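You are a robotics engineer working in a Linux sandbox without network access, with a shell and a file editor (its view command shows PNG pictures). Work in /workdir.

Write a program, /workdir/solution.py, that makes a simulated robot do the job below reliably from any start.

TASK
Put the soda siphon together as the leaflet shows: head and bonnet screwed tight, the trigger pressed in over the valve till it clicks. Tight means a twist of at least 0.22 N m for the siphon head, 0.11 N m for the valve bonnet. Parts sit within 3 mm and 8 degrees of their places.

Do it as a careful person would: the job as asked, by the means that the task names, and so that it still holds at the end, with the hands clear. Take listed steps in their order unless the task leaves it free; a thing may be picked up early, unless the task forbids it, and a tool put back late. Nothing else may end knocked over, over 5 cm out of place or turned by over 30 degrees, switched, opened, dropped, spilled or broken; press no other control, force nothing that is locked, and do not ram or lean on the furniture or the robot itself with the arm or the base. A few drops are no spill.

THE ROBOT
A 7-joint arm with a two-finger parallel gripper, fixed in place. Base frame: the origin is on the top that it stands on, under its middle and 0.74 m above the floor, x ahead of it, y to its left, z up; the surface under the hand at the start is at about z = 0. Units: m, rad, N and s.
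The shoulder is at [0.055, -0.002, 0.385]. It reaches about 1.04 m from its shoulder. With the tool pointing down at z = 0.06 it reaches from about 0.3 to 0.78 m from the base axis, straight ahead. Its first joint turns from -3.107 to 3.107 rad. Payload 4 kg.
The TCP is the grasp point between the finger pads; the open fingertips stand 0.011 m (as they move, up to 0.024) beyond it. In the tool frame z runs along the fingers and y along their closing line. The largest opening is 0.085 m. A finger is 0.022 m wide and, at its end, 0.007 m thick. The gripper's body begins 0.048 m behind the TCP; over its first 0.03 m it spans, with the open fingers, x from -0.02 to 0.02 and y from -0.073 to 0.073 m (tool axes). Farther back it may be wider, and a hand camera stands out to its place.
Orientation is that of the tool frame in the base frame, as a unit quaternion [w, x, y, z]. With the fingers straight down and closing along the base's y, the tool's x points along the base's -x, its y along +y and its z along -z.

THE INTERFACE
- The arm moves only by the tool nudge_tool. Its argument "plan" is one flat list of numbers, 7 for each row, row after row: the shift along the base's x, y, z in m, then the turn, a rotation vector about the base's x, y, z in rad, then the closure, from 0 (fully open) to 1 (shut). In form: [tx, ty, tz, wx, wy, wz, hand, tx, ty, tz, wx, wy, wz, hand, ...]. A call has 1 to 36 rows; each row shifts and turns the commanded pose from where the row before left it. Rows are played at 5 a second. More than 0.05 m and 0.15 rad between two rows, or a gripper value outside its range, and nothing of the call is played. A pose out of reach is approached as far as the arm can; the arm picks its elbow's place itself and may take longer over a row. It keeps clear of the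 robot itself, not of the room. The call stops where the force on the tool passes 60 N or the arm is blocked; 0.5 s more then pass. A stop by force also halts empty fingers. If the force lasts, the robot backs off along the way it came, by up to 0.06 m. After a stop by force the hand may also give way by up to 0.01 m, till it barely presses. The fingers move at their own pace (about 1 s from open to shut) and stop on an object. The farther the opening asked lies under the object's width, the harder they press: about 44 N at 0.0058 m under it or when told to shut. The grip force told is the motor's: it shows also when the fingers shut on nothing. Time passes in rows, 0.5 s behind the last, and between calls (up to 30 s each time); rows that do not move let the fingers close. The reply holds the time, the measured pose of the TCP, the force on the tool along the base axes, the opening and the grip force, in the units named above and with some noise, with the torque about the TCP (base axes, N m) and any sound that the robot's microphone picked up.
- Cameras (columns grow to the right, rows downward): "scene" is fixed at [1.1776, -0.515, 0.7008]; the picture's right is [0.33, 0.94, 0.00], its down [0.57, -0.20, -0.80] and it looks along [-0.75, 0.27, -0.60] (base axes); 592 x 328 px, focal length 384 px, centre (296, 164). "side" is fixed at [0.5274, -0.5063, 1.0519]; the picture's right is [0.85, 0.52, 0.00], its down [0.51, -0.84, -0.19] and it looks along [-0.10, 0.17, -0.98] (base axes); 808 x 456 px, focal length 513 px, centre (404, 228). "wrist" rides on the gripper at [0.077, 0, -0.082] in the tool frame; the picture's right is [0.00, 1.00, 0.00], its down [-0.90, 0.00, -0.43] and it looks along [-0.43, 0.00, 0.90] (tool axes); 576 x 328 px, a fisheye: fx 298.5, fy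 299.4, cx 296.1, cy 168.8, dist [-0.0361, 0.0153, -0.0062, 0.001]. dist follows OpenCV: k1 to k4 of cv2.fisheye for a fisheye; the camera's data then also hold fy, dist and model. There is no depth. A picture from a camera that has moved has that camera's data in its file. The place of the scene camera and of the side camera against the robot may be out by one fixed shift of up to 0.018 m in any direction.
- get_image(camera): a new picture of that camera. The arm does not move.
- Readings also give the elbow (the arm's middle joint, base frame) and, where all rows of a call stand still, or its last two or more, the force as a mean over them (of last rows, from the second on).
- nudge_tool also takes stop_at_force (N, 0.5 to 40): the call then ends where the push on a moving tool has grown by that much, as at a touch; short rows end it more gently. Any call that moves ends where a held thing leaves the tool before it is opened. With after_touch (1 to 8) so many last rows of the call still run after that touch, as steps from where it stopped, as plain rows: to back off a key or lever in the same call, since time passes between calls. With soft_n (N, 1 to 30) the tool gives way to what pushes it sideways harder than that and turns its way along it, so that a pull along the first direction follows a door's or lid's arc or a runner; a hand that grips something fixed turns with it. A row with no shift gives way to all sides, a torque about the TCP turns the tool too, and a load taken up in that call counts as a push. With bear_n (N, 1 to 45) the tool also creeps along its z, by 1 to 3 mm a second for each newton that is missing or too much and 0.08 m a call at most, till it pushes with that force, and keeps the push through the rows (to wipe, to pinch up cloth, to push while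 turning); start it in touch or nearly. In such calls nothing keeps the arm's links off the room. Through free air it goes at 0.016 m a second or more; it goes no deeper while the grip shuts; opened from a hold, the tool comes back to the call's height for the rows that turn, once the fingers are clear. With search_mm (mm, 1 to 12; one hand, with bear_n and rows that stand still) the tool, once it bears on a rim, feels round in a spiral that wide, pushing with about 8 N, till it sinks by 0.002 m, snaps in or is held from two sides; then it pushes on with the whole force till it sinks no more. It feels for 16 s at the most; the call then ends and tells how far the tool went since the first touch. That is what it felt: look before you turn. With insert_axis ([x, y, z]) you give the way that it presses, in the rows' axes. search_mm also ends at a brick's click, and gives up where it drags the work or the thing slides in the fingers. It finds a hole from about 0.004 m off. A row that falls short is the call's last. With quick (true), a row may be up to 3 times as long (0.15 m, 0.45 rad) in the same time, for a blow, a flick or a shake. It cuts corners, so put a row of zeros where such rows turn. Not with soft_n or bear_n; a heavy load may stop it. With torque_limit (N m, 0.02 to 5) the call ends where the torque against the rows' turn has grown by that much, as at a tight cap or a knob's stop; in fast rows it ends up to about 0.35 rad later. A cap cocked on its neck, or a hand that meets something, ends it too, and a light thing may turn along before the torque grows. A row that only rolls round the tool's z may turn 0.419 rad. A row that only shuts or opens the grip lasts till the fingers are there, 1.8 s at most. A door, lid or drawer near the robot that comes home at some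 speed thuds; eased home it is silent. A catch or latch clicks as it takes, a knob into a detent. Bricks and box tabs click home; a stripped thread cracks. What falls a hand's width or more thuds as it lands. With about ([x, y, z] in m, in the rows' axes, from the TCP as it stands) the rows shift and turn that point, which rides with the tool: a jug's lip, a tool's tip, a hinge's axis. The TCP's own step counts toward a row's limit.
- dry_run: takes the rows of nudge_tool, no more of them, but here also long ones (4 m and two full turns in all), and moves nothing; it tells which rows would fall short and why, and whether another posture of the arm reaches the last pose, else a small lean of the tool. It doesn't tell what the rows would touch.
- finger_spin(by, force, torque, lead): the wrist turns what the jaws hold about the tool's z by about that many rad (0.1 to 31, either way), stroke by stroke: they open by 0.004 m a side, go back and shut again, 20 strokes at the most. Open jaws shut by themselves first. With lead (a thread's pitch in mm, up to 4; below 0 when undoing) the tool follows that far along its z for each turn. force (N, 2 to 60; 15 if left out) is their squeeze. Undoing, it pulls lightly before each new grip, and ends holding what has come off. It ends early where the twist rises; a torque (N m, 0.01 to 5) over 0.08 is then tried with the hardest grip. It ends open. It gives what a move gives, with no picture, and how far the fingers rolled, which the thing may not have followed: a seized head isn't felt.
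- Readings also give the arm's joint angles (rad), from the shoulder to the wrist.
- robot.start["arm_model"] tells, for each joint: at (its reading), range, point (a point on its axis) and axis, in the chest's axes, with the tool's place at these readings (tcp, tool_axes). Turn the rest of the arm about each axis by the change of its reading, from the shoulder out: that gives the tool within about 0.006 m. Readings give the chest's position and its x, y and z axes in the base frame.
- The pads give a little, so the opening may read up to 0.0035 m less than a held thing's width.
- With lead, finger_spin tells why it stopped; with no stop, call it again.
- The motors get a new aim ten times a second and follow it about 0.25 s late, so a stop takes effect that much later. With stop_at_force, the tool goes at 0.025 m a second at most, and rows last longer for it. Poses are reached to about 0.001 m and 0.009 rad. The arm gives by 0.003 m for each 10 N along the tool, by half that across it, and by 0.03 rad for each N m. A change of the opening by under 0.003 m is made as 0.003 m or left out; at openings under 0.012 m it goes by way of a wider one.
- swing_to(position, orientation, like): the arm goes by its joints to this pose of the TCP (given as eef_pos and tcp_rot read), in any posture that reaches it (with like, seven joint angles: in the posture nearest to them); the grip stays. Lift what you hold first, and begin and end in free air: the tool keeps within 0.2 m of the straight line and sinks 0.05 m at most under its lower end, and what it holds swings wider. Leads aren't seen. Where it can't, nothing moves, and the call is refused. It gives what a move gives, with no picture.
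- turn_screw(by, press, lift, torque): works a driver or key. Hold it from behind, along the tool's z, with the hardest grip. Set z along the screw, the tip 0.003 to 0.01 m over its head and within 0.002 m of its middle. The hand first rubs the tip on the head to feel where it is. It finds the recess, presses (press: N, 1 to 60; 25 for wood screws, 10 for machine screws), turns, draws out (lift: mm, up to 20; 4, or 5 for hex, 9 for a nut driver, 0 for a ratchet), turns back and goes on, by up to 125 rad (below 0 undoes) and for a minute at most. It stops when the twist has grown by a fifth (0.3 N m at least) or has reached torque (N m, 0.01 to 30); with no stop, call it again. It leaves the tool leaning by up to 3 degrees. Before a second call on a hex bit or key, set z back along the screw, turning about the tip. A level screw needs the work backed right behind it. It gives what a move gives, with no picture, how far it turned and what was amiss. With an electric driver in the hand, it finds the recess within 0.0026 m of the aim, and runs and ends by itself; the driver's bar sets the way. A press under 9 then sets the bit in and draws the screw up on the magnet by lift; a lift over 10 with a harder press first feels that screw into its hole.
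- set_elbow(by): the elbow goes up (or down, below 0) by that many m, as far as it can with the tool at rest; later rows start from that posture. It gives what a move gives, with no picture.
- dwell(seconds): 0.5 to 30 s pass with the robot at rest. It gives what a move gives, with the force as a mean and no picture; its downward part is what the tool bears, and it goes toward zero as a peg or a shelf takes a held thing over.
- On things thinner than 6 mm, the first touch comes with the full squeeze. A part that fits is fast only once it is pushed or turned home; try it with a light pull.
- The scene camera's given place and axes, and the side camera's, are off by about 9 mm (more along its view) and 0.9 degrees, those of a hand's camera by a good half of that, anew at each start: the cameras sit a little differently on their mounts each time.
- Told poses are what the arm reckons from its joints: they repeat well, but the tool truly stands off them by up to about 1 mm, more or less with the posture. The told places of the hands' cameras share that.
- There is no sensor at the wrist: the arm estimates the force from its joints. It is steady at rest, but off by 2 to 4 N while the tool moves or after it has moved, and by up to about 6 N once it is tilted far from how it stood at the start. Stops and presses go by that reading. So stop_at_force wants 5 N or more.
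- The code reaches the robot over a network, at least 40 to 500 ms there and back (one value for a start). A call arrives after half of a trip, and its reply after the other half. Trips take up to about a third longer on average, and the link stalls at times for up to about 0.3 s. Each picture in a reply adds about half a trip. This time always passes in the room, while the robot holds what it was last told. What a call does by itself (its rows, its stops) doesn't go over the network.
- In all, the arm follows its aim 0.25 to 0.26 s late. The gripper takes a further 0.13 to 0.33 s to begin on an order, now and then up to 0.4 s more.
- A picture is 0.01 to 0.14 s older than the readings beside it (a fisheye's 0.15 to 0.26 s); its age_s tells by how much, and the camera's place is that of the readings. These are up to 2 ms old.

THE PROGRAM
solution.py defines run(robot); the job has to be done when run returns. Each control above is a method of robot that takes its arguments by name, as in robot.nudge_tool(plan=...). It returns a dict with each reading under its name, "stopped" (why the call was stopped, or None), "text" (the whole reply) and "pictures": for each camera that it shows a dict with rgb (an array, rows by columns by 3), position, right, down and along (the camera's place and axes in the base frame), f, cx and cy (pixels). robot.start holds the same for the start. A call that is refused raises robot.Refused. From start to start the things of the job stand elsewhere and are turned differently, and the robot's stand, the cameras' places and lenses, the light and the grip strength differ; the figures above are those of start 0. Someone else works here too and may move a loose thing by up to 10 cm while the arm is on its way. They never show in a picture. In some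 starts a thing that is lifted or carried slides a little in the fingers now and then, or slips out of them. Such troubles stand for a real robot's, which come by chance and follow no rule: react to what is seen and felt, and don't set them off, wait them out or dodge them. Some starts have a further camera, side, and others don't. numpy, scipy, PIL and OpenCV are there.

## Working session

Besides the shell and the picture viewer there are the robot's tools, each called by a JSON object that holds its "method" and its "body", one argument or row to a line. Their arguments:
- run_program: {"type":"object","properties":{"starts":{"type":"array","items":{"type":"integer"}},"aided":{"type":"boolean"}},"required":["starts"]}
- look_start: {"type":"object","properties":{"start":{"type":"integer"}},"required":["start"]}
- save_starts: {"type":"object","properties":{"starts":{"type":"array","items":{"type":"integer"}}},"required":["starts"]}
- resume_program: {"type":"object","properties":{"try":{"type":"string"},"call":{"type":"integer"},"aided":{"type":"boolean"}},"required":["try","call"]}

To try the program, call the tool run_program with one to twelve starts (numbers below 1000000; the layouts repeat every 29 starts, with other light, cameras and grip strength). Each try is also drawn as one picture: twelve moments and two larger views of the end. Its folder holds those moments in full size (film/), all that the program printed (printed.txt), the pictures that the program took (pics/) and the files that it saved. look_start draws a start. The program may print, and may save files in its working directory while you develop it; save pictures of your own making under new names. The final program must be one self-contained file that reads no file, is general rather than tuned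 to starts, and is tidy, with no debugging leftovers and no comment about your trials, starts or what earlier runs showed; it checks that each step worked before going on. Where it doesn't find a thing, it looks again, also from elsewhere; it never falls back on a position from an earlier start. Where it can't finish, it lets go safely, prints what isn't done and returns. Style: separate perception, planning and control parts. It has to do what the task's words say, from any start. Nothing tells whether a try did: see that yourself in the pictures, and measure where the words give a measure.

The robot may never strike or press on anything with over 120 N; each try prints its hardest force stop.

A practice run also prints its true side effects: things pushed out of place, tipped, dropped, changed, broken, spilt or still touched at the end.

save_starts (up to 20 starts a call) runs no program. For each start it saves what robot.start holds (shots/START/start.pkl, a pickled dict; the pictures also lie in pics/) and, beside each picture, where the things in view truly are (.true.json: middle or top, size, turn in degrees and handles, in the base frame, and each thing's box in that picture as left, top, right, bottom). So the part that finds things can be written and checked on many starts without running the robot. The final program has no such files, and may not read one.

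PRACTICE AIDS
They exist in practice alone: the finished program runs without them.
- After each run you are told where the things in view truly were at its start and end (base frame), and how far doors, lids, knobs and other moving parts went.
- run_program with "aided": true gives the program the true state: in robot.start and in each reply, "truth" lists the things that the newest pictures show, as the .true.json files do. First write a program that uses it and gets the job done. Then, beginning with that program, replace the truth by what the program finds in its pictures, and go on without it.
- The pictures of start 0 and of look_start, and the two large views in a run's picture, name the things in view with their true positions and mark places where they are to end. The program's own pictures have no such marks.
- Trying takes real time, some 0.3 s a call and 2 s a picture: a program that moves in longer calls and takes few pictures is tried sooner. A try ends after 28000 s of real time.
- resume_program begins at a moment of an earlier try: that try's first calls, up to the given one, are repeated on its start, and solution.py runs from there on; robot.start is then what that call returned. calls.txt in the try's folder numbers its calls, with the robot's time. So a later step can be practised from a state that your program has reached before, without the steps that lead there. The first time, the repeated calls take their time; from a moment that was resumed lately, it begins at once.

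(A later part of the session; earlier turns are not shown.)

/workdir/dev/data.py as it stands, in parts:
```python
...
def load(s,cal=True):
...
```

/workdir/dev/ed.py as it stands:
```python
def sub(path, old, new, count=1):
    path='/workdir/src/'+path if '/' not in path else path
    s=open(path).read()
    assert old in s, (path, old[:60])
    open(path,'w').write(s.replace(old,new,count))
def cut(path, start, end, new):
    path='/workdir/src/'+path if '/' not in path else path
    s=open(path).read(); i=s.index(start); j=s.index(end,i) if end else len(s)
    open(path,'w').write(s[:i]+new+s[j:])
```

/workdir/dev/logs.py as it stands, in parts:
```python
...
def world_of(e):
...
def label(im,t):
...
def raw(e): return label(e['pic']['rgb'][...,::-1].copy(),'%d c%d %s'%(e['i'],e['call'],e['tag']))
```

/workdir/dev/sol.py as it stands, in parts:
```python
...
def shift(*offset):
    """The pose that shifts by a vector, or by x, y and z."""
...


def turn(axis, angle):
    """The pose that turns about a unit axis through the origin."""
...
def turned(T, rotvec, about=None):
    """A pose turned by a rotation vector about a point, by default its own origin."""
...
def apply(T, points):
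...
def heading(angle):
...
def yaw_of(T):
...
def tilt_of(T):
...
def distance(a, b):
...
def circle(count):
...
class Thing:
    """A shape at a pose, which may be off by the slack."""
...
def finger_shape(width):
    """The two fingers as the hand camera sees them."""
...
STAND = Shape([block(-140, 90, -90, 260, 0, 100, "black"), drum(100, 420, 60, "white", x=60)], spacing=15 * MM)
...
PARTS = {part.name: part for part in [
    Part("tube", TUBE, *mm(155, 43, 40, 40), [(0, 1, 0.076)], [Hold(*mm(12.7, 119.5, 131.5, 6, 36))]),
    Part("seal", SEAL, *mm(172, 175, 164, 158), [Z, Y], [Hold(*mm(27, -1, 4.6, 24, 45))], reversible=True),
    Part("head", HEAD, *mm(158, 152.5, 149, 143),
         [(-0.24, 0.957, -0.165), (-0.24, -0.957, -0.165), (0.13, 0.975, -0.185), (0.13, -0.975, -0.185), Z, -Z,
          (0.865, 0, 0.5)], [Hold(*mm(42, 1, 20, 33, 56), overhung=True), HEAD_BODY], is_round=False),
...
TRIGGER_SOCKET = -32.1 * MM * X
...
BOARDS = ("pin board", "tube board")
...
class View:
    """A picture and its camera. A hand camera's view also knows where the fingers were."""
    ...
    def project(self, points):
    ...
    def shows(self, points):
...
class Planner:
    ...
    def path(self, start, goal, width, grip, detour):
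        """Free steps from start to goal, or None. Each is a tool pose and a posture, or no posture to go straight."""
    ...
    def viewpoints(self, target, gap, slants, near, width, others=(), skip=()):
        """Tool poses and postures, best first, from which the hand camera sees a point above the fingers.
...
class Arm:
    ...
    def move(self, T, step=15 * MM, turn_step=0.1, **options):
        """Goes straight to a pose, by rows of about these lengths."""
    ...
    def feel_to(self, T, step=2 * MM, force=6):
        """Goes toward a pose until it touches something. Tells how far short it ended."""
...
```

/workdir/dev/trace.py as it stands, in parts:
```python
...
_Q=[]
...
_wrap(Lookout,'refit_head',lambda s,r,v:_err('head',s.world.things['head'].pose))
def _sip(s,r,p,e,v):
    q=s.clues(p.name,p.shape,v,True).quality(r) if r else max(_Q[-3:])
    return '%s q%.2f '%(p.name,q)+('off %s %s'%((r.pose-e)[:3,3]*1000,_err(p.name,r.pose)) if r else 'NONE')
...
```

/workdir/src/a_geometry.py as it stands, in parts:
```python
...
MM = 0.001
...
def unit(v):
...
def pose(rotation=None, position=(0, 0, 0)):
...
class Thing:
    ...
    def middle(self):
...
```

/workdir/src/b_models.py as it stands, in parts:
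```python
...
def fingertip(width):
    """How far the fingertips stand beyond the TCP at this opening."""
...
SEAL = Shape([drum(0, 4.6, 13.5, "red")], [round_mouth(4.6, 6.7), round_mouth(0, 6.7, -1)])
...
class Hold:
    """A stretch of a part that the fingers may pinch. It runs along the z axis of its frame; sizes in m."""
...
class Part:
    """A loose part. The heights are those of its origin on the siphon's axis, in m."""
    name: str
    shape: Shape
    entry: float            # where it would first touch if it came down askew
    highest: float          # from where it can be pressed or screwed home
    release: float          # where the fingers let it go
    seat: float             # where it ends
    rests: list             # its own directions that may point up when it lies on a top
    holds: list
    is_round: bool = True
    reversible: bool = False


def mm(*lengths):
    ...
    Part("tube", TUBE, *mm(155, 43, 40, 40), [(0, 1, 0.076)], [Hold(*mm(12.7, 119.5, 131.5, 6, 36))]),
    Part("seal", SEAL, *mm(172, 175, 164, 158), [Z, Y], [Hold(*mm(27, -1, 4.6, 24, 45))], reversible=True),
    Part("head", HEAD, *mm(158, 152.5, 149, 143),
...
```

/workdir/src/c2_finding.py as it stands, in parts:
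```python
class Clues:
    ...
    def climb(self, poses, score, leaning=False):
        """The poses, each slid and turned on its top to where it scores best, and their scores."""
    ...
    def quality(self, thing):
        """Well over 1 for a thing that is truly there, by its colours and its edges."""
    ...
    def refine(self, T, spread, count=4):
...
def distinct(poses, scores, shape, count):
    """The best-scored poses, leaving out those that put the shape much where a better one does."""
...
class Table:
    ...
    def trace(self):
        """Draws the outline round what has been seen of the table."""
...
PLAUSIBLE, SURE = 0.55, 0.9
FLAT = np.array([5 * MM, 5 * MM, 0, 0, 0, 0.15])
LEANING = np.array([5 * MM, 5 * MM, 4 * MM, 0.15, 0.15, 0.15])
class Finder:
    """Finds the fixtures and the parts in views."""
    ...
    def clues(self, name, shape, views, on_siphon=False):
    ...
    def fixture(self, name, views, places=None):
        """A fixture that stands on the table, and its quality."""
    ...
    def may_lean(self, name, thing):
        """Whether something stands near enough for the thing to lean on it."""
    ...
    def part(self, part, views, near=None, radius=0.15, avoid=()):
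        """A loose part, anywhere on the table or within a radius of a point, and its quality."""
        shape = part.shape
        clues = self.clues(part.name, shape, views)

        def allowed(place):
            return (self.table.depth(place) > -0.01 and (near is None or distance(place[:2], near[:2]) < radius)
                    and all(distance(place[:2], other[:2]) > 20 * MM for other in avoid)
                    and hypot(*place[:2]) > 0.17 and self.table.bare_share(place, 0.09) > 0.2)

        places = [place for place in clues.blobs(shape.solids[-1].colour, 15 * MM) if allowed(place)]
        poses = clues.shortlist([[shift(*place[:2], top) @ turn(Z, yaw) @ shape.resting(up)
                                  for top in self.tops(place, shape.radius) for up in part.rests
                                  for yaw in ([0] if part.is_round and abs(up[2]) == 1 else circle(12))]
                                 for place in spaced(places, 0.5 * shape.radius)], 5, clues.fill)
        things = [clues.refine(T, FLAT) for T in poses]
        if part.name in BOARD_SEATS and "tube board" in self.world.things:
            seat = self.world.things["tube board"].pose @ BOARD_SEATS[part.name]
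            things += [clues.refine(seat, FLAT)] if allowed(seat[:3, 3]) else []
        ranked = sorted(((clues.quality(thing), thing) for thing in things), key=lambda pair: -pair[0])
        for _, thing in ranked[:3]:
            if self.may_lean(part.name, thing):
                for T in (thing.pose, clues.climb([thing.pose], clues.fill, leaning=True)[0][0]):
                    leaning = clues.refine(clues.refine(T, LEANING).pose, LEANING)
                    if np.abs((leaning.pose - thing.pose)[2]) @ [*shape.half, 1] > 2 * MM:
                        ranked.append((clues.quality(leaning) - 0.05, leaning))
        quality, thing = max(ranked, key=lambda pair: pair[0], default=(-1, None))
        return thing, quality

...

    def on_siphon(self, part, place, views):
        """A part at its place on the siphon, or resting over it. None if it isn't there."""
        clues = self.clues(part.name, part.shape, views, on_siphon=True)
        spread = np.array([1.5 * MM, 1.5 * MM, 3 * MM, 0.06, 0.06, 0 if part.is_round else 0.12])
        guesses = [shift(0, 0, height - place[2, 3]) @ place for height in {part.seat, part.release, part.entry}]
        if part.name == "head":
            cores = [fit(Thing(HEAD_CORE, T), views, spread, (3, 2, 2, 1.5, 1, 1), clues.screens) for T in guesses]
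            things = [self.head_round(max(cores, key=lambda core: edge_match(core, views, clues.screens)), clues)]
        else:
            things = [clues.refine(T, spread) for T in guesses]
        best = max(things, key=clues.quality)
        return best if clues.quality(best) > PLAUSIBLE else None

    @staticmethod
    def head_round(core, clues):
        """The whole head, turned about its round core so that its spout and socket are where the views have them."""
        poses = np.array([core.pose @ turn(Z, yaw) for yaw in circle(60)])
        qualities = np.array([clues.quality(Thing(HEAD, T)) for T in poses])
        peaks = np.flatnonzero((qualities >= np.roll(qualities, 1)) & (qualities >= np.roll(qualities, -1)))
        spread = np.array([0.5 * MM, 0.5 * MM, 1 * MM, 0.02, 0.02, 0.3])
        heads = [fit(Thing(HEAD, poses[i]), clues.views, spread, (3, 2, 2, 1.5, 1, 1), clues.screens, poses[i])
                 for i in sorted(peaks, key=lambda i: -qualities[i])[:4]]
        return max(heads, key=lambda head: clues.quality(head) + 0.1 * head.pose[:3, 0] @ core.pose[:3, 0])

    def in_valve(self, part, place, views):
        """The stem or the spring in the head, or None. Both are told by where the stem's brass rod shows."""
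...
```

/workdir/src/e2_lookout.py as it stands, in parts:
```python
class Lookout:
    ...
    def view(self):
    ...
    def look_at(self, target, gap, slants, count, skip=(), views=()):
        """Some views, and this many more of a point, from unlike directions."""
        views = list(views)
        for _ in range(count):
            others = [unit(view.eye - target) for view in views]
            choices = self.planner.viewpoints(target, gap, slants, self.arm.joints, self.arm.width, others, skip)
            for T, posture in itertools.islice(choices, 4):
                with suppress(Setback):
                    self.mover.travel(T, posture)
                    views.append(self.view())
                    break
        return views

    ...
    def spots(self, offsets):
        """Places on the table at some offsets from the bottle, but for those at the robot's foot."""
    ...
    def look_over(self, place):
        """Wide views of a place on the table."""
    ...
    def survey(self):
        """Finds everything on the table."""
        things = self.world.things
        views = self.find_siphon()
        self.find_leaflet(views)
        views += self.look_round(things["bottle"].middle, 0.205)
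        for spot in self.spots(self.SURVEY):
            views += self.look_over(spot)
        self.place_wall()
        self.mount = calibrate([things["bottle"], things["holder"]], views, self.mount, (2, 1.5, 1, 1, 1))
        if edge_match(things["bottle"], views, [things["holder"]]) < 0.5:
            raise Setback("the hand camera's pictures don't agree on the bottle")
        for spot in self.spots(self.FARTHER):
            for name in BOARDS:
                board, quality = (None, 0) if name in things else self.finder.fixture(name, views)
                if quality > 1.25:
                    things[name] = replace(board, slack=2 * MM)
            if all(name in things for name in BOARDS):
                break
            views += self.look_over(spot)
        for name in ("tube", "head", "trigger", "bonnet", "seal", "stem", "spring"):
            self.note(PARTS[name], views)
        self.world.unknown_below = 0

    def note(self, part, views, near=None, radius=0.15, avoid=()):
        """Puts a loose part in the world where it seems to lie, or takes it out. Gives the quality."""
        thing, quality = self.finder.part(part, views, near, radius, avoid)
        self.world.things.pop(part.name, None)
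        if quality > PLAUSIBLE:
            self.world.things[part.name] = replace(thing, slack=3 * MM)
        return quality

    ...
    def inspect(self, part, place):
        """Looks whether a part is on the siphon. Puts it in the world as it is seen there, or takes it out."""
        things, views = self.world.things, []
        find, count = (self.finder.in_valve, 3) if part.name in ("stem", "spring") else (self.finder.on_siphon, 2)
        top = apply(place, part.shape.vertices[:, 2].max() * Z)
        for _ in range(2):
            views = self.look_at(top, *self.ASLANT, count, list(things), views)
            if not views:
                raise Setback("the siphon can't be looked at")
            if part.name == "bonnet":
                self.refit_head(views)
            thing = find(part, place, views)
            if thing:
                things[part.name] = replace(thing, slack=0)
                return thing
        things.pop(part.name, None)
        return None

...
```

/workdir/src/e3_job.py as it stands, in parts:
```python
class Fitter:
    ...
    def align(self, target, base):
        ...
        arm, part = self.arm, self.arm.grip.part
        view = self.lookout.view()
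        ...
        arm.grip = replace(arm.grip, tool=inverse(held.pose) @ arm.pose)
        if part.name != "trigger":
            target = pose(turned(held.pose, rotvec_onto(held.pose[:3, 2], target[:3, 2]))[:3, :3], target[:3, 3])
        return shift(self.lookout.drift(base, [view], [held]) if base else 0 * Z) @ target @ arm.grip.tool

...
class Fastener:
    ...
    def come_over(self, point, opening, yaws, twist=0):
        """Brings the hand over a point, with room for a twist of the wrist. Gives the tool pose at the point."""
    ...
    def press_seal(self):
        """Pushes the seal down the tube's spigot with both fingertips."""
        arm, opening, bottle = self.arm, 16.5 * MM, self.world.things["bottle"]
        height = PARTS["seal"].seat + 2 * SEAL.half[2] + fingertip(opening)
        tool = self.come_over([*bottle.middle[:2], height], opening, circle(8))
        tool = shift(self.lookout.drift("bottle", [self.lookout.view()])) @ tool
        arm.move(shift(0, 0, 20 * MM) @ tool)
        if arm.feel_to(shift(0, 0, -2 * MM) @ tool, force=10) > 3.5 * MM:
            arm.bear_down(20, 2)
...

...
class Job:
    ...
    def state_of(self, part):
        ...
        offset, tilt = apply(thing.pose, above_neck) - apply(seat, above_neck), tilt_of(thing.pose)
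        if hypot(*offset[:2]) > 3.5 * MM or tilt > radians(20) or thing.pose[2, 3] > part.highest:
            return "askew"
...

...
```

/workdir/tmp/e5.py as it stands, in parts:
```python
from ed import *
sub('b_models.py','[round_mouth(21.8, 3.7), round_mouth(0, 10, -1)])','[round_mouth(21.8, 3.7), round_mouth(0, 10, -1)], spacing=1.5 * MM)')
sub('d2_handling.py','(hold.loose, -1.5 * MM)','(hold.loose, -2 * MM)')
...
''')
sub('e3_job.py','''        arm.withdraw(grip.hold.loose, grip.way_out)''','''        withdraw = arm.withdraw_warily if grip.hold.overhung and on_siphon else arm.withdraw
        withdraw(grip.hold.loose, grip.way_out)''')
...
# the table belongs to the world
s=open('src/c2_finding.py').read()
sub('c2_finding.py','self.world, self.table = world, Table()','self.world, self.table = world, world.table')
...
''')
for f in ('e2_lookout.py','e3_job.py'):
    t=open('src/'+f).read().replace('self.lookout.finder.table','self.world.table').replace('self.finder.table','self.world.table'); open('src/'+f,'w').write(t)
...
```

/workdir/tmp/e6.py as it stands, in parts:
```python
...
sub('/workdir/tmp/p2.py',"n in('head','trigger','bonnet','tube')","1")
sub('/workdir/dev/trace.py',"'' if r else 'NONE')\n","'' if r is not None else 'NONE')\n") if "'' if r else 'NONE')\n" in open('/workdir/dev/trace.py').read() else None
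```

```bash
cd /workdir && ls dev; for f in dev/resume*.py; do echo "# $f"; cat $f; done 2>/dev/null | head -60; cat build.sh; grep -l "on_siphon seal.*tilt 1[0-3]/[12][0-9]\|tilt 7/144" runs/0[23]*/trace.txt | while read f; do echo $f; grep "seal" $f | grep "on_siphon\|state_of\|press_seal" | cut -c1-150; done
```

```text
__pycache__
ba.py
ba2.py
base.py
bottles.json
cam.py
collect.py
data.py
dims.py
ed.py
kin.py
logs.py
models.py
mounts.pkl
shape.py
sol.py
trace.py
truth.py
tune.py
# dev/resume*.py
#!/bin/bash
# usage: build.sh [extra files...]  -> solution.py
cd /workdir && cat src/[a-z]*_*.py "$@" > solution.py && python -c "import ast;ast.parse(open('solution.py').read())" && cat src/[a-z]*_*.py > dev/sol.py
runs/030_start12/trace.txt
[105 272s] on_siphon seal q1.22 off [ 0.8 -0.8  6.8] err[ 0.1 -0.5  0.1] tilt 11/13
[105 272s] state_of seal set on
[115 288s] on_siphon seal q1.01 off [ 0.8 -0.1  1.1] err[ 1.  -0.2  0.4] tilt 1/0
[115 288s] state_of seal home
runs/030_start9/trace.txt
[82 201s] on_siphon seal q0.97 off [0.9 0.3 7.4] err[-0.1 -0.6 -0.3] tilt 10/19
[82 201s] state_of seal set on
[92 216s] on_siphon seal q0.91 off [ 0.8 -0.6  0.3] err[-0.1 -0.2 -0.4] tilt 1/0
[92 216s] state_of seal home
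runs/031_start15/trace.txt
[77 193s] on_siphon seal q0.96 off [ 0.3 -1.1  7.5] err[-0.5 -1.6 -1.2] tilt 10/22
[77 193s] state_of seal set on
[87 210s] on_siphon seal q0.90 off [1.9 0.2 0.9] err[-0.2 -0.6  0.2] tilt 1/0
[87 210s] state_of seal home
runs/031_start16/trace.txt
[108 264s] on_siphon seal q1.23 off [-0.3  0.  12.3] err[-0.7  0.1 -0.5] tilt 12/15
[108 264s] state_of seal set on
[118 282s] on_siphon seal q1.09 off [0.3 0.5 0.1] err[-0.5  0.3 -0.6] tilt 1/0
[118 282s] state_of seal home
runs/031_start17/trace.txt
[83 201s] on_siphon seal q1.01 off [ 0.  -0.9  8.7] err[-0.6 -0.1 -0. ] tilt 13/27
[83 201s] state_of seal set on
[89 211s]     press_seal nudge bear_n=20 [ 500.1 -190.8  187. ] F [-7.2, 0.0, 19.8] tz 0.19 w17.7 []
[94 218s] on_siphon seal q0.95 off [ 0.1  0.  -1.8] err[-0.8 -0.6 -2.5] tilt 2/0
[94 218s] state_of seal home
runs/032_start17/trace.txt
[87 206s] on_siphon seal q0.99 off [-0.2 -0.6  7.4] err[-0.   0.  -1.3] tilt 11/24
[87 206s] state_of seal set on
[97 220s] on_siphon seal q0.94 off [1.3 0.6 1. ] err[0.1 0.8 0.3] tilt 2/0
[97 220s] state_of seal home
runs/032_start23/trace.txt
[108 264s] on_siphon seal q0.36 NONE
[113 281s] on_siphon seal q0.52 NONE
[113 281s] state_of seal loose
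[188 457s] on_siphon seal q0.79 off [-0.7  0.6 11.2] err[-0.2 -1.3  0.5] tilt 13/25
[188 457s] state_of seal set on
[193 466s]     press_seal nudge stop_a=10 [ 400.  -140.   189.9] F [-1.1, -1.7, 0.8] tz -0.04 w16.8 ['stopped in row 11: force']
[194 469s]     press_seal nudge bear_n=20 [ 400.6 -140.5  189.4] F [-4.7, -1.0, 19.9] tz -0.02 w17.6 []
[199 479s] on_siphon seal q0.23 NONE
[203 487s] on_siphon seal q0.27 NONE
[203 487s] state_of seal loose
runs/032_start28/trace.txt
[107 257s] on_siphon seal q0.53 NONE
[111 269s] on_siphon seal q0.33 NONE
[111 269s] state_of seal loose
[190 463s] on_siphon seal q0.72 off [-0.4  0.3  6.5] err[-2.  -1.8 -4.2] tilt 7/144
[190 463s] state_of seal set on
[195 470s]     press_seal nudge stop_a=10 [ 325.1 -453.3  201.6] F [-1.4, 1.3, 1.5] tz 0.07 w16.0 ['stopped in row 7: force']
[196 472s]     press_seal nudge bear_n=20 [ 322.5 -455.4  194.6] F [-1.5, -2.0, 3.2] tz -0.12 w16.4 []
[201 483s] on_siphon seal q1.04 off [0.9 1.2 2.1] err[ 0.2 -0.9 -0.6] tilt 1/179
[201 483s] state_of seal set on
[210 497s] on_siphon seal q0.97 off [ 0.3  0.8 -0.3] err[-0.5 -0.4 -1. ] tilt 2/180
[210 497s] state_of seal home
```

```bash
cd /workdir && PYTHONPATH=dev python - <<'E'
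from ed import *
sub('c2_finding.py','''            things = [clues.refine(T, spread) for T in guesses]
        best = max(things, key=clues.quality)
        return best if clues.quality(best) > PLAUSIBLE else None
''','''            things = [clues.refine(T, spread) for T in guesses]
        best = max(things, key=clues.quality)
        if clues.quality(best) < SURE or tilt_of(best.pose) > radians(5):
            cocked = self.cocked([best.pose, *guesses], clues)
            best = cocked if clues.quality(cocked) > max(clues.quality(best) + 0.05, SURE) else best
        return best if clues.quality(best) > PLAUSIBLE else None

    @staticmethod
    def cocked(guesses, clues):
        """The best fit among the poses that lean away from some guesses."""
        seeds = [turned(T, 0.5 * heading(azimuth), apply(T, clues.shape.middle))
                 for T in guesses for azimuth in circle(6)]
        poses = distinct(*clues.climb(seeds, clues.fill, leaning=True), clues.shape, 4)
        return max((clues.refine(clues.refine(T, LEANING).pose, LEANING) for T in [guesses[0], *poses]),
                   key=clues.quality)
''')
E
./build.sh dev/trace.py; cat > tmp/k4.py <<'E'
import sys; sys.path[:0]=['dev','tmp']
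from logs import *
name=sys.argv[1]; part=PARTS[name]
fc=Finder.cocked; rec=[]
def ck(g,c):
    r=fc(g,c); rec.append((c.quality(Thing(c.shape,g[0])),np.degrees(tilt_of(g[0])),c.quality(r),np.degrees(tilt_of(r.pose)))); return r
Finder.cocked=staticmethod(ck)
for run in sys.argv[2:]:
    L=pickle.load(open(f'runs/{run}/log.pkl','rb')); m=L[-1]['mount']; G=[]
    for i,e in enumerate(L):
        e['i']=i
        if e['tag']=='inspect:'+name:
            if G and G[-1][-1]['i']==i-1 and e['call']-G[-1][-1]['call']<8 and (len(G[-1])%2 or np.allclose(e['things'].get(name,[0])[0],G[-1][-1]['things'].get(name,[0])[0])) and len(G[-1])<2: G[-1].append(e)
            else: G.append([e])
    for g in G:
        if len(g)<2: continue
        views=[View(e['pic'],m,Thing(finger_shape(e['width']),e['tool'])) for e in g]
        w=world_of(g[-1]); F=Finder(w); T=w.things['bottle' if name in('tube','seal','head') else 'head'].pose
        place=shift(*T[:2,3],part.seat)@turn(Z,yaw_of(T))
        if name=='trigger': place=place@shift(TRIGGER_SOCKET)
        t=g[0]['T'].get(name) or g[1]['T'].get(name); rec.clear(); t0=time.time()
        th=F.on_siphon(part,place,views); dt=time.time()-t0
        if rec: print(run,g[0]['call'],'%.1fs'%dt,'first q%.2f t%.0f cocked q%.2f t%.0f'%rec[0],'->',th and 'tilt %.0f z%.1f'%(np.degrees(tilt_of(th.pose)),(th.pose-place)[2,3]*1000),'true',t and (t['tilt'],round(t['centre'][2]*1000)),th and t and (th.middle-t['centre'])*1000,flush=True)
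E
(OMP_NUM_THREADS=1 python tmp/k4.py seal $(cat tmp/rl3.txt) > tmp/o1.txt 2>&1 &  OMP_NUM_THREADS=1 bash -c 'for p in bonnet trigger tube head; do echo $p; python tmp/k4.py $p $(cat tmp/rl3.txt); done' > tmp/o2.txt 2>&1; wait); cat tmp/o1.txt tmp/o2.txt
```

```text
030_start11 79 0.4s first q1.05 t6 cocked q1.06 t8 -> tilt 6 z5.2 true (6, 166) [ 0.26  0.34 -0.52]
030_start12 103 0.4s first q1.22 t11 cocked q1.23 t12 -> tilt 11 z6.8 true (13, 167) [ 0.06 -0.49  0.09]
030_start9 80 0.4s first q0.97 t10 cocked q1.14 t19 -> tilt 19 z7.5 true (19, 168) [-0.07 -0.74 -0.37]
031_start15 75 0.4s first q0.96 t10 cocked q1.12 t22 -> tilt 22 z8.5 true (22, 169) [-0.3  -1.01 -0.42]
031_start15 85 0.4s first q0.90 t1 cocked q0.91 t3 -> tilt 1 z0.9 true (0, 161) [-0.22 -0.62  0.18]
031_start16 105 0.4s first q1.23 t12 cocked q1.23 t14 -> tilt 12 z12.3 true (15, 173) [-0.72  0.1  -0.48]
031_start17 81 0.4s first q1.01 t13 cocked q1.17 t26 -> tilt 26 z9.7 true (27, 169) [-0.29  0.11  0.72]
031_start7 80 0.4s first q0.98 t6 cocked q0.97 t8 -> tilt 6 z2.4 true (9, 163) [ 0.93 -0.39 -0.3 ]
032_start17 85 0.4s first q0.99 t11 cocked q1.18 t23 -> tilt 23 z8.1 true (24, 169) [ 0.14  0.24 -0.81]
032_start23 105 0.4s first q0.36 t5 cocked q1.38 t25 -> tilt 25 z10.8 true (25, 171) [-0.5   0.39 -0.1 ]
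032_start23 110 0.4s first q0.88 t8 cocked q1.32 t24 -> tilt 24 z11.0 true (25, 171) [-0.41  0.37  0.13]
032_start23 186 0.4s first q0.79 t13 cocked q1.36 t25 -> tilt 25 z11.1 true (25, 171) [-0.47  0.54  0.17]
032_start23 197 0.4s first q0.23 t2 cocked q1.38 t47 -> tilt 47 z10.2 true (47, 170) [-0.31  0.55 -0.25]
032_start23 201 0.5s first q0.30 t1 cocked q0.98 t52 -> tilt 52 z9.7 true (47, 170) [ 0.61 -0.16 -0.86]
032_start28 105 0.4s first q0.53 t4 cocked q1.19 t36 -> tilt 36 z10.5 true (144, 171) [ 0.18 -0.66 -0.68]
032_start28 109 0.4s first q0.26 t4 cocked q1.33 t36 -> tilt 36 z10.2 true (144, 171) [ 0.6  -0.66 -0.89]
032_start28 188 0.4s first q0.72 t7 cocked q1.25 t36 -> tilt 36 z10.2 true (144, 171) [-0.05 -0.63 -0.96]
bonnet
030_start11 295 0.6s first q0.82 t1 cocked q0.82 t1 -> tilt 1 z-0.6 true (0, 203) [ 0.19 -0.34 -0.73]
031_start19 445 0.6s first q0.90 t0 cocked q0.90 t0 -> tilt 0 z-0.5 true (0, 203) [-0.32 -0.25 -0.59]
trigger
032_start27 343 0.7s first q-0.72 t2 cocked q-0.14 t47 -> None true (90, 7) None
032_start27 347 0.7s first q-0.70 t3 cocked q-0.49 t20 -> None true (90, 7) None
tube
030_start12 58 0.4s first q0.85 t2 cocked q0.88 t3 -> tilt 2 z-0.2 true (0, 106) [-0.21 -1.66 -0.47]
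030_start7 55 0.5s first q0.73 t1 cocked q0.74 t2 -> tilt 1 z-0.1 true (0, 106) [ 0.13  1.39 -0.39]
030_start9 52 0.5s first q0.77 t0 cocked q0.77 t0 -> tilt 0 z-0.5 true (0, 106) [-0.04  0.29 -0.77]
031_start14 49 0.5s first q0.88 t1 cocked q0.91 t1 -> tilt 1 z-0.0 true (0, 106) [ 0.13  0.06 -0.29]
031_start19 54 0.5s first q0.54 t1 cocked q0.54 t1 -> None true (0, 106) None
031_start19 58 0.5s first q0.89 t0 cocked q0.89 t1 -> tilt 0 z0.8 true (0, 106) [-1.19 -0.03  0.51]
031_start7 52 0.5s first q0.74 t1 cocked q0.74 t2 -> tilt 1 z1.4 true (0, 106) [0.42 1.34 1.09]
032_start17 53 0.4s first q0.87 t1 cocked q0.86 t1 -> tilt 1 z-0.9 true (0, 106) [-0.97  0.99 -1.15]
032_start25 49 0.5s first q0.64 t1 cocked q0.64 t1 -> tilt 1 z-0.2 true (0, 106) [-1.03 -1.07 -0.51]
032_start7 132 0.5s first q0.11 t3 cocked q0.24 t15 -> None true (0, 78) None
032_start7 136 0.4s first q0.24 t1 cocked q0.04 t14 -> None true (0, 78) None
head
030_start7 218 1.5s first q-0.14 t1 cocked q-0.09 t20 -> None true (100, -724) None
030_start7 222 1.8s first q-0.28 t2 cocked q-0.12 t28 -> None true (100, -724) None
031_start19 128 1.9s first q0.82 t1 cocked q0.83 t1 -> tilt 1 z6.6 true (0, 178) [13.26 17.99  0.42]
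031_start7 244 1.8s first q-0.13 t2 cocked q-0.11 t9 -> None true (100, 16) None
031_start7 248 1.9s first q-0.21 t4 cocked q-0.17 t25 -> None true (100, 16) None
```

```bash
cd /workdir && OMP_NUM_THREADS=1 python tmp/k1.py 031_start19; grep -n "head" runs/031_start19/trace.txt | cut -c1-170 | head -30
```

```text
031_start19 seal 85 [-0.41 -0.29 -0.35 -0.24] 2.3s None
031_start19 head 128 [0.55 0.33 0.54 0.83] 2.2s e0.41 z149.6 tilt1.3 dyaw -177.1 err [13.26 17.98  0.47]
031_start19 head 133 [1.01 0.77 0.77 1.39] 1.2s e0.49 z148.7 tilt0.6 dyaw 2.1 err [-0.72 -0.11 -0.43]
031_start19 head 189 [0.77 0.57 0.56 0.93] 1.3s e0.53 z143.1 tilt1.3 dyaw 0.8 err [-0.48 -0.27  0.33]
031_start19 head 193 [0.71 0.7  0.55 1.09] 1.4s e0.53 z142.5 tilt0.7 dyaw -0.6 err [-0.81  0.37 -0.61]
24:[104 260s] note head q1.11 n2 err[-0.7  0.1  0.6] tilt 99/100 yaw -165/-165
25:[104 260s] transfer head a72 back2 up0 tilt31 g0.1 c2.4
28:[119 297s] held head moved [ 0.1 -0.4  0.7] rot [-0.2  0.6  0. ] e0.51 err[ 0.1 -0.6  0.7] tilt 1/1 yaw -128/-129
31:[131 324s] on_siphon head q0.17 NONE
32:[136 346s] on_siphon head q0.82 off [-0.5  0.   5.7] err[-0.9  0.4 -0.3] tilt 0/0 yaw -129/-129 cpu 7
33:[136 346s] state_of head set on cpu 11
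34:[142 369s]     screw_head nudge bear_n=6,torque=0.45 [451.3 254.9 204.9] F [0.3, -0.4, 5.4] tz 0.06 w32.0 []
35:[149 385s]     screw_head nudge bear_n=6,torque=0.45 [451.1 255.6 204.4] F [0.5, 0.4, 5.3] tz -0.04 w32.0 []
36:[156 401s]     screw_head nudge bear_n=6,torque=0.45 [451.3 255.1 203.1] F [-0.2, -1.0, 6.3] tz 0.11 w32.0 []
37:[163 419s]     screw_head nudge bear_n=6,torque=0.45 [451.8 253.7 202.2] F [1.7, -1.5, 5.8] tz 0.09 w32.0 []
38:[170 436s]     screw_head nudge bear_n=6,torque=0.45 [451.6 254.5 201. ] F [-1.0, -1.2, 6.5] tz 0.42 w32.0 []
39:[177 453s]     screw_head nudge bear_n=6,torque=0.45 [451.6 255.  201.2] F [-0.2, -1.7, 5.2] tz 0.02 w32.0 []
40:[184 469s]     screw_head nudge bear_n=6,torque=0.45 [450.3 254.1 199.2] F [-1.8, 0.1, 2.4] tz 0.21 w31.2 ['stopped in row 14: torque']
41:[185 473s]     screw_head nudge torque=0.6 [449.9 254.4 199.1] F [-1.0, -0.7, 0.2] tz 0.16 w31.7 ['stopped in row 14: torque']
42:[187 476s] screw_head wanted -150
43:[191 485s] on_siphon head q0.20 NONE
44:[196 508s] on_siphon head q0.11 NONE cpu 6
45:[196 508s] state_of head loose cpu 10
46:[201 528s] note head q0.58 n2 err[-435.8 -414.1 -143. ] tilt 0/0 yaw -147/-143
47:[211 552s] note head q-1.00 n2 -
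48:[211 552s] note head q-1.00 n1 -
49:[218 570s] note head q-0.00 n2 -
50:[222 581s] note head q0.03 n2 -
51:[227 599s] note head q1.03 n2 err[ 228.5  121.3 -155.4] tilt 99/0 yaw 15/-143
52:[234 614s] note head q-1.00 n2 -
53:[234 614s] note head q-1.00 n1 -
54:[240 637s] note head q0.82 n2 err[-346.5 -396.  -143. ] tilt 180/0 yaw 77/-143
55:[248 658s] note head q-1.00 n2 -
56:[248 658s] note head q-1.00 n1 -
57:[255 676s] note head q0.98 n2 err[ -60.9 -190.4 -152.6] tilt 94/0 yaw -105/-143
```

```bash
cd /workdir && grep -n "def cocked" src/c2_finding.py && grep -n "def pointing_down" -A4 src/a_geometry.py && grep -n "def yaw_of" -A3 src/a_geometry.py && cat tmp/k3.py && PYTHONPATH=dev python - <<'E'
from ed import *
# on_siphon: a least quality
sub('c2_finding.py','''    def on_siphon(self, part, place, views):
        """A part at its place on the siphon, or resting over it. None if it isn't there."""''',
'''    def on_siphon(self, part, place, views, least):
        """A part at its place on the siphon, or resting over it. None if no fit has the least quality."""''')
sub('c2_finding.py','''        return best if clues.quality(best) > PLAUSIBLE else None

    @staticmethod
    def cocked''','''        return best if clues.quality(best) > least else None

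    @staticmethod
    def cocked''')
sub('c2_finding.py','clues.quality(head) + 0.1 * head.pose','clues.quality(head) + 0.15 * head.pose')
sub('e2_lookout.py','''        things, views = self.world.things, []
        find, count = (self.finder.in_valve, 3) if part.name in ("stem", "spring") else (self.finder.on_siphon, 2)
        top = apply(place, part.shape.vertices[:, 2].max() * Z)
        for _ in range(2):
            views = self.look_at(top, *self.ASLANT, count, list(things), views)
''','''        things, views, in_valve = self.world.things, [], part.name in ("stem", "spring")
        top = apply(place, part.shape.vertices[:, 2].max() * Z)
        for least in (SURE + 0.1, PLAUSIBLE):
            views = self.look_at(top, *self.ASLANT, 3 if in_valve else 2, list(things), views)
''')
sub('e2_lookout.py','''            thing = find(part, place, views)
''','''            if in_valve:
                thing = self.finder.in_valve(part, place, views)
            else:
                thing = self.finder.on_siphon(part, place, views, least)
''')
# seal: keep its lean, press on its high side
sub('b_models.py','''    reversible: bool = False
''','''    reversible: bool = False
    most_lean: float = radians(20)      # from which it can be pressed or screwed home
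''')
sub('b_models.py','''[Hold(*mm(27, -1, 4.6, 24, 45))], reversible=True),''','''[Hold(*mm(27, -1, 4.6, 24, 45))], reversible=True,
         most_lean=radians(40)),''')
sub('e3_job.py','tilt > radians(20) or','tilt > part.most_lean or')
sub('e3_job.py','''        if part.name != "trigger":
            upright =''','''        if part.name not in ("seal", "trigger"):
            upright =''')
sub('e3_job.py','''        """Pushes the seal down the tube's spigot with both fingertips."""
        arm, opening, bottle = self.arm, 16.5 * MM, self.world.things["bottle"]
        height = PARTS["seal"].seat + 2 * SEAL.half[2] + fingertip(opening)
        tool = self.come_over([*bottle.middle[:2], height], opening, circle(8))
''','''        """Pushes the seal down the tube's spigot with both fingertips, one of them on its high side."""
        arm, opening, things = self.arm, 16.5 * MM, self.world.things
        height = PARTS["seal"].seat + 2 * SEAL.half[2] + fingertip(opening)
        across = atan2(things["seal"].pose[1, 2], things["seal"].pose[0, 2]) + pi / 2
        tool = self.come_over([*things["bottle"].middle[:2], height], opening, across + circle(2))
''')
sub('e3_job.py','''        arm.move(shift(0, 0, 20 * MM) @ tool)
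        if arm.feel_to(shift(0, 0, -2 * MM) @ tool, force=10)''','''        arm.move(shift(0, 0, 24 * MM) @ tool)
        if arm.feel_to(shift(0, 0, -2 * MM) @ tool, force=10)''')
# viewpoints from farther off where the near ones are barred
sub('e2_lookout.py','''        """Some views, and this many more of a point, from unlike directions."""
        views = list(views)
        for _ in range(count):
            others = [unit(view.eye - target) for view in views]
            choices = self.planner.viewpoints(target, gap, slants, self.arm.joints, self.arm.width, others, skip)
            for T, posture in itertools.islice(choices, 4):
''','''        """Some views, and this many more of a point, from unlike directions; from farther off if need be."""
        arm, views = self.arm, list(views)
        for _ in range(count):
            others = [unit(view.eye - target) for view in views]
            choices = (self.planner.viewpoints(target, gap + more, slants, arm.joints, arm.width, others, skip)
                       for more in (0, 0.05, 0.1, 0.16))
            for T, posture in (choice for ranked in choices for choice in itertools.islice(ranked, 3)):
''')
# the known pose is a guess too
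sub('c2_finding.py','''        ranked = sorted(((clues.quality(thing), thing) for thing in things), key=lambda pair: -pair[0])
''','''        if part.name in self.world.things and allowed(self.world.things[part.name].middle):
            things.append(clues.refine(self.world.things[part.name].pose, FLAT))
        ranked = sorted(((clues.quality(thing), thing) for thing in things), key=lambda pair: -pair[0])
''')
sub('/workdir/dev/trace.py','def _sip(s,r,p,e,v):','def _sip(s,r,p,e,v,least):')
sub('/workdir/dev/trace.py',"""else max(_Q[-3:])""","""else _Q[-1]""")
E
./build.sh dev/trace.py; OMP_NUM_THREADS=1 python tmp/k3.py $(cat tmp/rl2.txt) 2>&1 | tail -30
```

```text
302:    def cocked(guesses, clues):
103:def pointing_down(yaw):
104-    """The tool's axes with the fingers straight down and the camera toward this heading."""
105-    return turn(Z, yaw) @ turn(X, pi)
106-
107-
95:def yaw_of(T):
96-    return atan2(T[1, 0], T[0, 0])
97-
98-
import sys; sys.path[:0]=['dev','tmp']
from logs import *
for run in sys.argv[1:]:
    L=rlog(run+'/../'+run) if 0 else pickle.load(open(f'runs/{run}/log.pkl','rb')); m=L[-1]['mount']
    E=[e for e in L if e['tag']=='survey'][:12]
    views=[View(e['pic'],m,Thing(finger_shape(e['width']),e['tool'])) for e in E]
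    w=world_of(L[-1]); w.things={n:world_of(L[12]).things[n] for n in('stand','bottle','holder','leaflet')}; w.table.outline=L[-1]['outline']; F=Finder(w); out=[]
    for n in BOARDS:
        b,q=F.fixture(n,views); cl=F.clues(n,FIXTURES[n],views); bv=cl.best_views(b,4)
        out.append('%s q%.2f c%.2f %s %s yaw %.0f'%(n,q,cl.colour_match(b),[int(i) for i in bv],b.middle[:2],np.degrees(yaw_of(b.pose))))
        if q>1.1: w.things[n]=b
    print(run,*out,flush=True)
032_start17 pin board q1.46 c0.96 [10, 6, 4, 11] [ 0.76 -0.11] yaw 14 tube board q1.32 c0.85 [9, 6, 8, 5] [ 0.29 -0.18] yaw -24
032_start20 pin board q1.45 c0.94 [10, 6, 11, 4] [ 0.73 -0.21] yaw -17 tube board q1.39 c0.85 [4, 6, 9, 8] [ 0.28 -0.27] yaw -3
032_start21 pin board q1.47 c0.93 [10, 4, 6, 11] [ 0.81 -0.09] yaw 36 tube board q1.43 c0.85 [9, 8, 6, 4] [ 0.29 -0.23] yaw -0
032_start22 pin board q1.55 c0.95 [11, 6, 4, 10] [ 0.64 -0.15] yaw 0 tube board q1.43 c0.80 [6, 4, 8, 9] [ 0.22 -0.29] yaw 22
032_start23 pin board q1.61 c0.96 [5, 7, 11, 10] [ 0.59 -0.09] yaw 19 tube board q1.46 c0.81 [5, 7, 8, 9] [ 0.23 -0.25] yaw 7
032_start24 pin board q1.56 c0.94 [6, 10, 4, 11] [ 0.79 -0.1 ] yaw -0 tube board q1.48 c0.83 [9, 8, 4, 6] [ 0.31 -0.16] yaw 15
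032_start25 pin board q1.50 c0.94 [11, 10, 2, 5] [0.31 0.15] yaw 180 tube board q1.46 c0.84 [5, 7, 8, 9] [0.73 0.17] yaw 164
032_start26 pin board q1.51 c0.95 [10, 6, 4, 11] [ 0.79 -0.1 ] yaw -0 tube board q1.47 c0.84 [9, 8, 1, 6] [ 0.34 -0.1 ] yaw 35
032_start27 pin board q1.54 c0.95 [6, 10, 4, 11] [ 0.69 -0.2 ] yaw -0 tube board q1.38 c0.80 [9, 4, 8, 6] [ 0.2  -0.23] yaw 21
032_start28 pin board q1.37 c0.82 [10, 11, 4, 3] [ 0.5  -0.61] yaw -53 tube board q1.39 c0.82 [8, 9, 6, 4] [ 0.08 -0.33] yaw -74
032_start7 pin board q1.48 c0.95 [6, 10, 4, 11] [ 0.45 -0.59] yaw -45 tube board q1.22 c0.58 [9, 8, 6, 1] [ 0.07 -0.27] yaw -32
032_start8 pin board q1.56 c0.95 [11, 6, 10, 4] [ 0.74 -0.2 ] yaw -0 tube board q1.42 c0.79 [8, 4, 6, 9] [ 0.26 -0.32] yaw -18
```

```bash
cd /workdir && PYTHONPATH=dev python - <<'E'
from ed import *
sub('c2_finding.py','''        if part.name in self.world.things and allowed(self.world.things[part.name].middle):
            things.append(clues.refine(self.world.things[part.name].pose, FLAT))
''','')
cut('c2_finding.py','''        for _, thing in ranked[:3]:
            if self.may_lean''','''        quality, thing = max(ranked, key=lambda pair: pair[0], default=(-1, None))''','''        known = [thing.pose for name, thing in self.world.things.items() if name == part.name]
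        for _, thing in ranked[:3]:
            if self.may_lean(part.name, thing):
                nearby = [T for T in known if distance(apply(T, shape.middle), thing.middle) < 10 * MM]
                for T in (thing.pose, clues.climb([thing.pose], clues.fill, leaning=True)[0][0], *nearby):
                    leaning = clues.refine(clues.refine(T, LEANING).pose, LEANING)
                    if np.abs((leaning.pose - thing.pose)[2]) @ [*shape.half, 1] > 2 * MM:
                        ranked.append((clues.quality(leaning) - 0.05, leaning))
''')
cut('e2_lookout.py','''        for spot in self.spots(self.FARTHER):
            for name in BOARDS:''','''        for name in ("tube", "head", "trigger"''','''        for spot in self.spots(self.FARTHER):
            if self.note_boards(views):
                break
            views += self.look_over(spot)
''')
sub('e2_lookout.py','''    def note(self, part, views''','''    def note_boards(self, views):
        """Puts the boards in the world, the surer one first so that it isn't taken for the other. True for both."""
        things = self.world.things
        for name in BOARDS:
            things.pop(name, None)
        for _ in BOARDS:
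            found = {name: self.finder.fixture(name, views) for name in BOARDS if name not in things}
            name, (board, quality) = max(found.items(), key=lambda item: item[1][1])
            if quality < SURE:
                return False
            things[name] = replace(board, slack=2 * MM)
        return True

    def note(self, part, views''')
E
sed -n '/def part(self/,/def in_hand/p' src/c2_finding.py; sed -n '/def survey/,/def note(self/p' src/e2_lookout.py; ./build.sh dev/trace.py; cat > tmp/st.py <<'E'
import sys; sys.path[:0]=['dev','tmp']
from logs import *
ims=[]
for run in sys.argv[1:]:
    L=pickle.load(open(f'runs/{run}/log.pkl','rb')); m=L[-1]['mount']; c=[]
    for e in L[:24]:
        if e['cam']!='wrist': continue
        v=View(e['pic'],m,Thing(finger_shape(e['width']),e['tool'])); P=np.array([[.09,-.09,.1],[.09,-.09,0],[.09,0.05,.1],[-.05,-.09,.1]])
        c.append((v.shows(P).sum()-distance(v.eye,P[0]),e,v))
    for _,e,v in sorted(c,key=lambda x:-x[0])[:3]:
        im=raw(e); V=STAND.solids[0].vertices
        for a in V:
            for b in V:
                if (np.abs(a-b)>1e-6).sum()==1:
                    cv2.polylines(im,[v.project(np.linspace(a,b,20)).astype(np.int32)],False,(255,0,255),1)
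        ims.append(label(im,' '*22+run))
ims+=[0*ims[0]]*(-len(ims)%3)
cv2.imwrite('tmp/m1.png',np.vstack([np.hstack(ims[i:i+3]) for i in range(0,len(ims),3)]))
E
OMP_NUM_THREADS=1 python tmp/st.py 032_start7 032_start28 032_start27 032_start22
```

```text
    def part(self, part, views, near=None, radius=0.15, avoid=()):
        """A loose part, anywhere on the table or within a radius of a point, and its quality."""
        shape = part.shape
        clues = self.clues(part.name, shape, views)

        def allowed(place):
            return (self.table.depth(place) > -0.01 and (near is None or distance(place[:2], near[:2]) < radius)
                    and all(distance(place[:2], other[:2]) > 20 * MM for other in avoid)
                    and hypot(*place[:2]) > 0.17 and self.table.bare_share(place, 0.09) > 0.2)

        places = [place for place in clues.blobs(shape.solids[-1].colour, 15 * MM) if allowed(place)]
        poses = clues.shortlist([[shift(*place[:2], top) @ turn(Z, yaw) @ shape.resting(up)
                                  for top in self.tops(place, shape.radius) for up in part.rests
                                  for yaw in ([0] if part.is_round and abs(up[2]) == 1 else circle(12))]
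                                 for place in spaced(places, 0.5 * shape.radius)], 5, clues.fill)
        things = [clues.refine(T, FLAT) for T in poses]
        if part.name in BOARD_SEATS and "tube board" in self.world.things:
            seat = self.world.things["tube board"].pose @ BOARD_SEATS[part.name]
            things += [clues.refine(seat, FLAT)] if allowed(seat[:3, 3]) else []
        ranked = sorted(((clues.quality(thing), thing) for thing in things), key=lambda pair: -pair[0])
        known = [thing.pose for name, thing in self.world.things.items() if name == part.name]
        for _, thing in ranked[:3]:
            if self.may_lean(part.name, thing):
                nearby = [T for T in known if distance(apply(T, shape.middle), thing.middle) < 10 * MM]
                for T in (thing.pose, clues.climb([thing.pose], clues.fill, leaning=True)[0][0], *nearby):
                    leaning = clues.refine(clues.refine(T, LEANING).pose, LEANING)
                    if np.abs((leaning.pose - thing.pose)[2]) @ [*shape.half, 1] > 2 * MM:
                        ranked.append((clues.quality(leaning) - 0.05, leaning))
        quality, thing = max(ranked, key=lambda pair: pair[0], default=(-1, None))
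        return thing, quality

    @staticmethod
    def in_hand(part, expected, pads, view):
    def survey(self):
        """Finds everything on the table."""
        things = self.world.things
        views = self.find_siphon()
        self.find_leaflet(views)
        views += self.look_round(things["bottle"].middle, 0.205)
        for spot in self.spots(self.SURVEY):
            views += self.look_over(spot)
        self.place_wall()
        self.mount = calibrate([things["bottle"], things["holder"]], views, self.mount, (2, 1.5, 1, 1, 1))
        if edge_match(things["bottle"], views, [things["holder"]]) < 0.5:
            raise Setback("the hand camera's pictures don't agree on the bottle")
        for spot in self.spots(self.FARTHER):
            if self.note_boards(views):
                break
            views += self.look_over(spot)
        for name in ("tube", "head", "trigger", "bonnet", "seal", "stem", "spring"):
            self.note(PARTS[name], views)
        self.world.unknown_below = 0

    def note_boards(self, views):
        """Puts the boards in the world, the surer one first so that it isn't taken for the other. True for both."""
        things = self.world.things
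        for name in BOARDS:
            things.pop(name, None)
        for _ in BOARDS:
            found = {name: self.finder.fixture(name, views) for name in BOARDS if name not in things}
            name, (board, quality) = max(found.items(), key=lambda item: item[1][1])
            if quality < SURE:
                return False
            things[name] = replace(board, slack=2 * MM)
        return True

    def note(self, part, views, near=None, radius=0.15, avoid=()):Traceback (most recent call last):
  File "/workdir/tmp/st.py", line 11, in <module>
    im=raw(e); V=STAND.solids[0].vertices
  File "/workdir/dev/logs.py", line 14, in raw
    def raw(e): return label(e['pic']['rgb'][...,::-1].copy(),'%d c%d %s'%(e['i'],e['call'],e['tag']))
                                                                           ~^^^^^
KeyError: 'i'
```

View /workdir/tmp/m1.png

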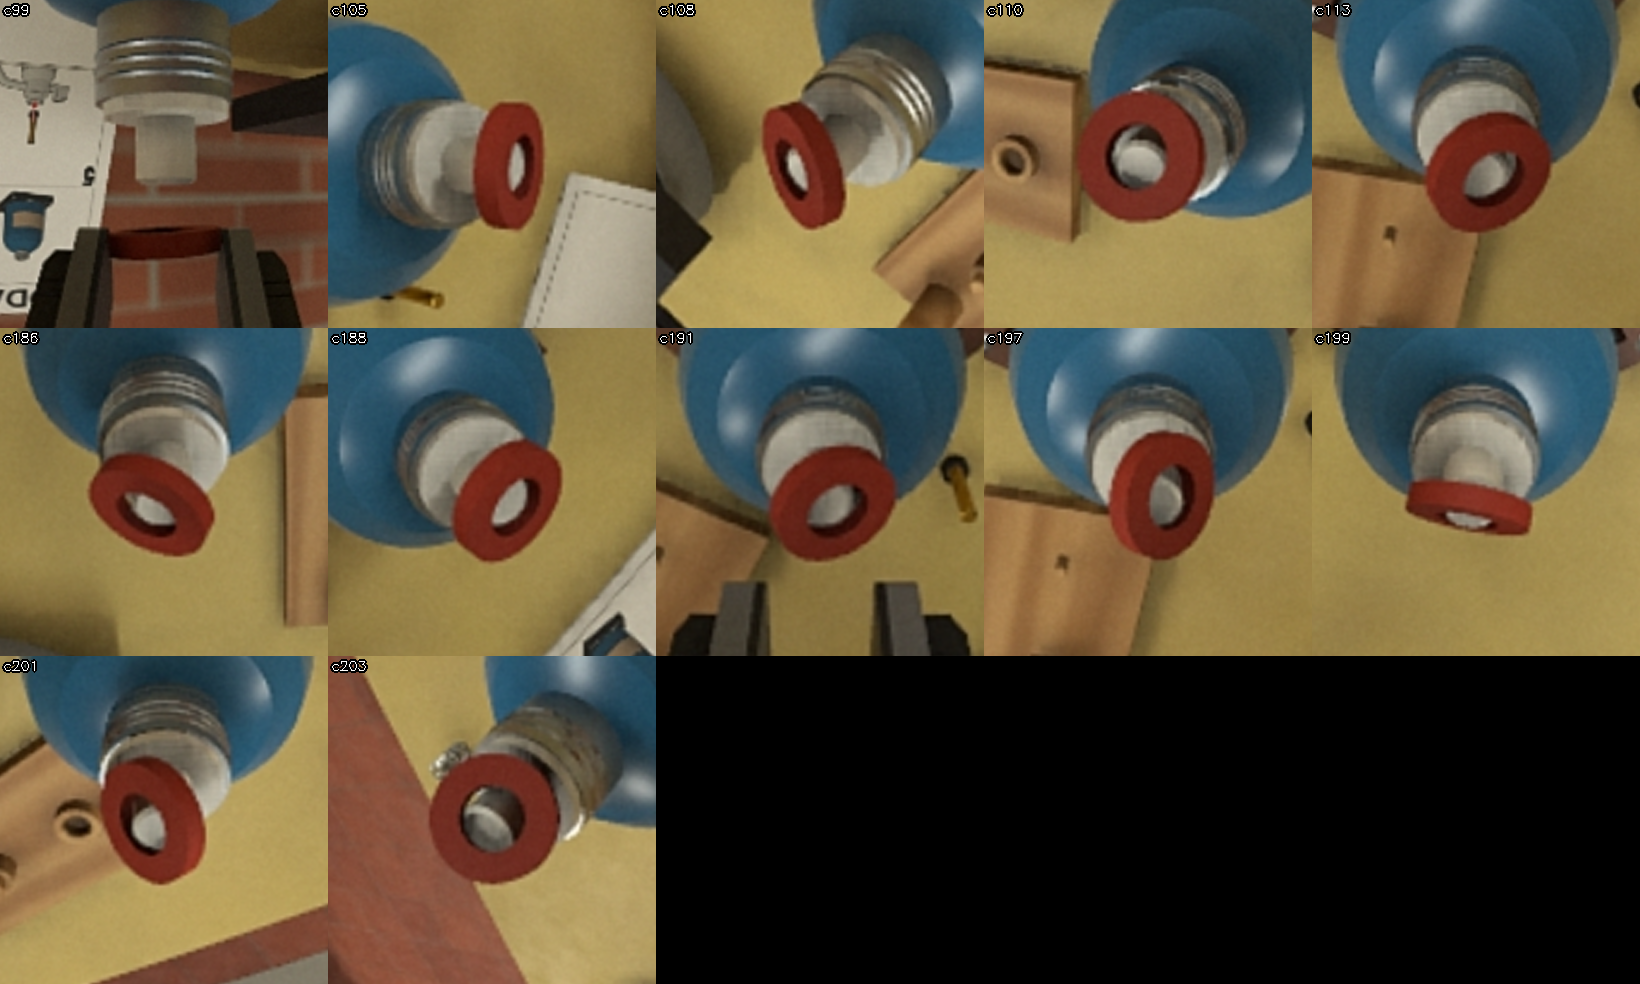

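```bash
cd /workdir && sed -i "s/im=raw(e); V=/e['i']=0; im=raw(e); V=/" tmp/st.py && OMP_NUM_THREADS=1 python tmp/st.py 032_start7 032_start28 032_start27 032_start22
```

```text
(no output)
```

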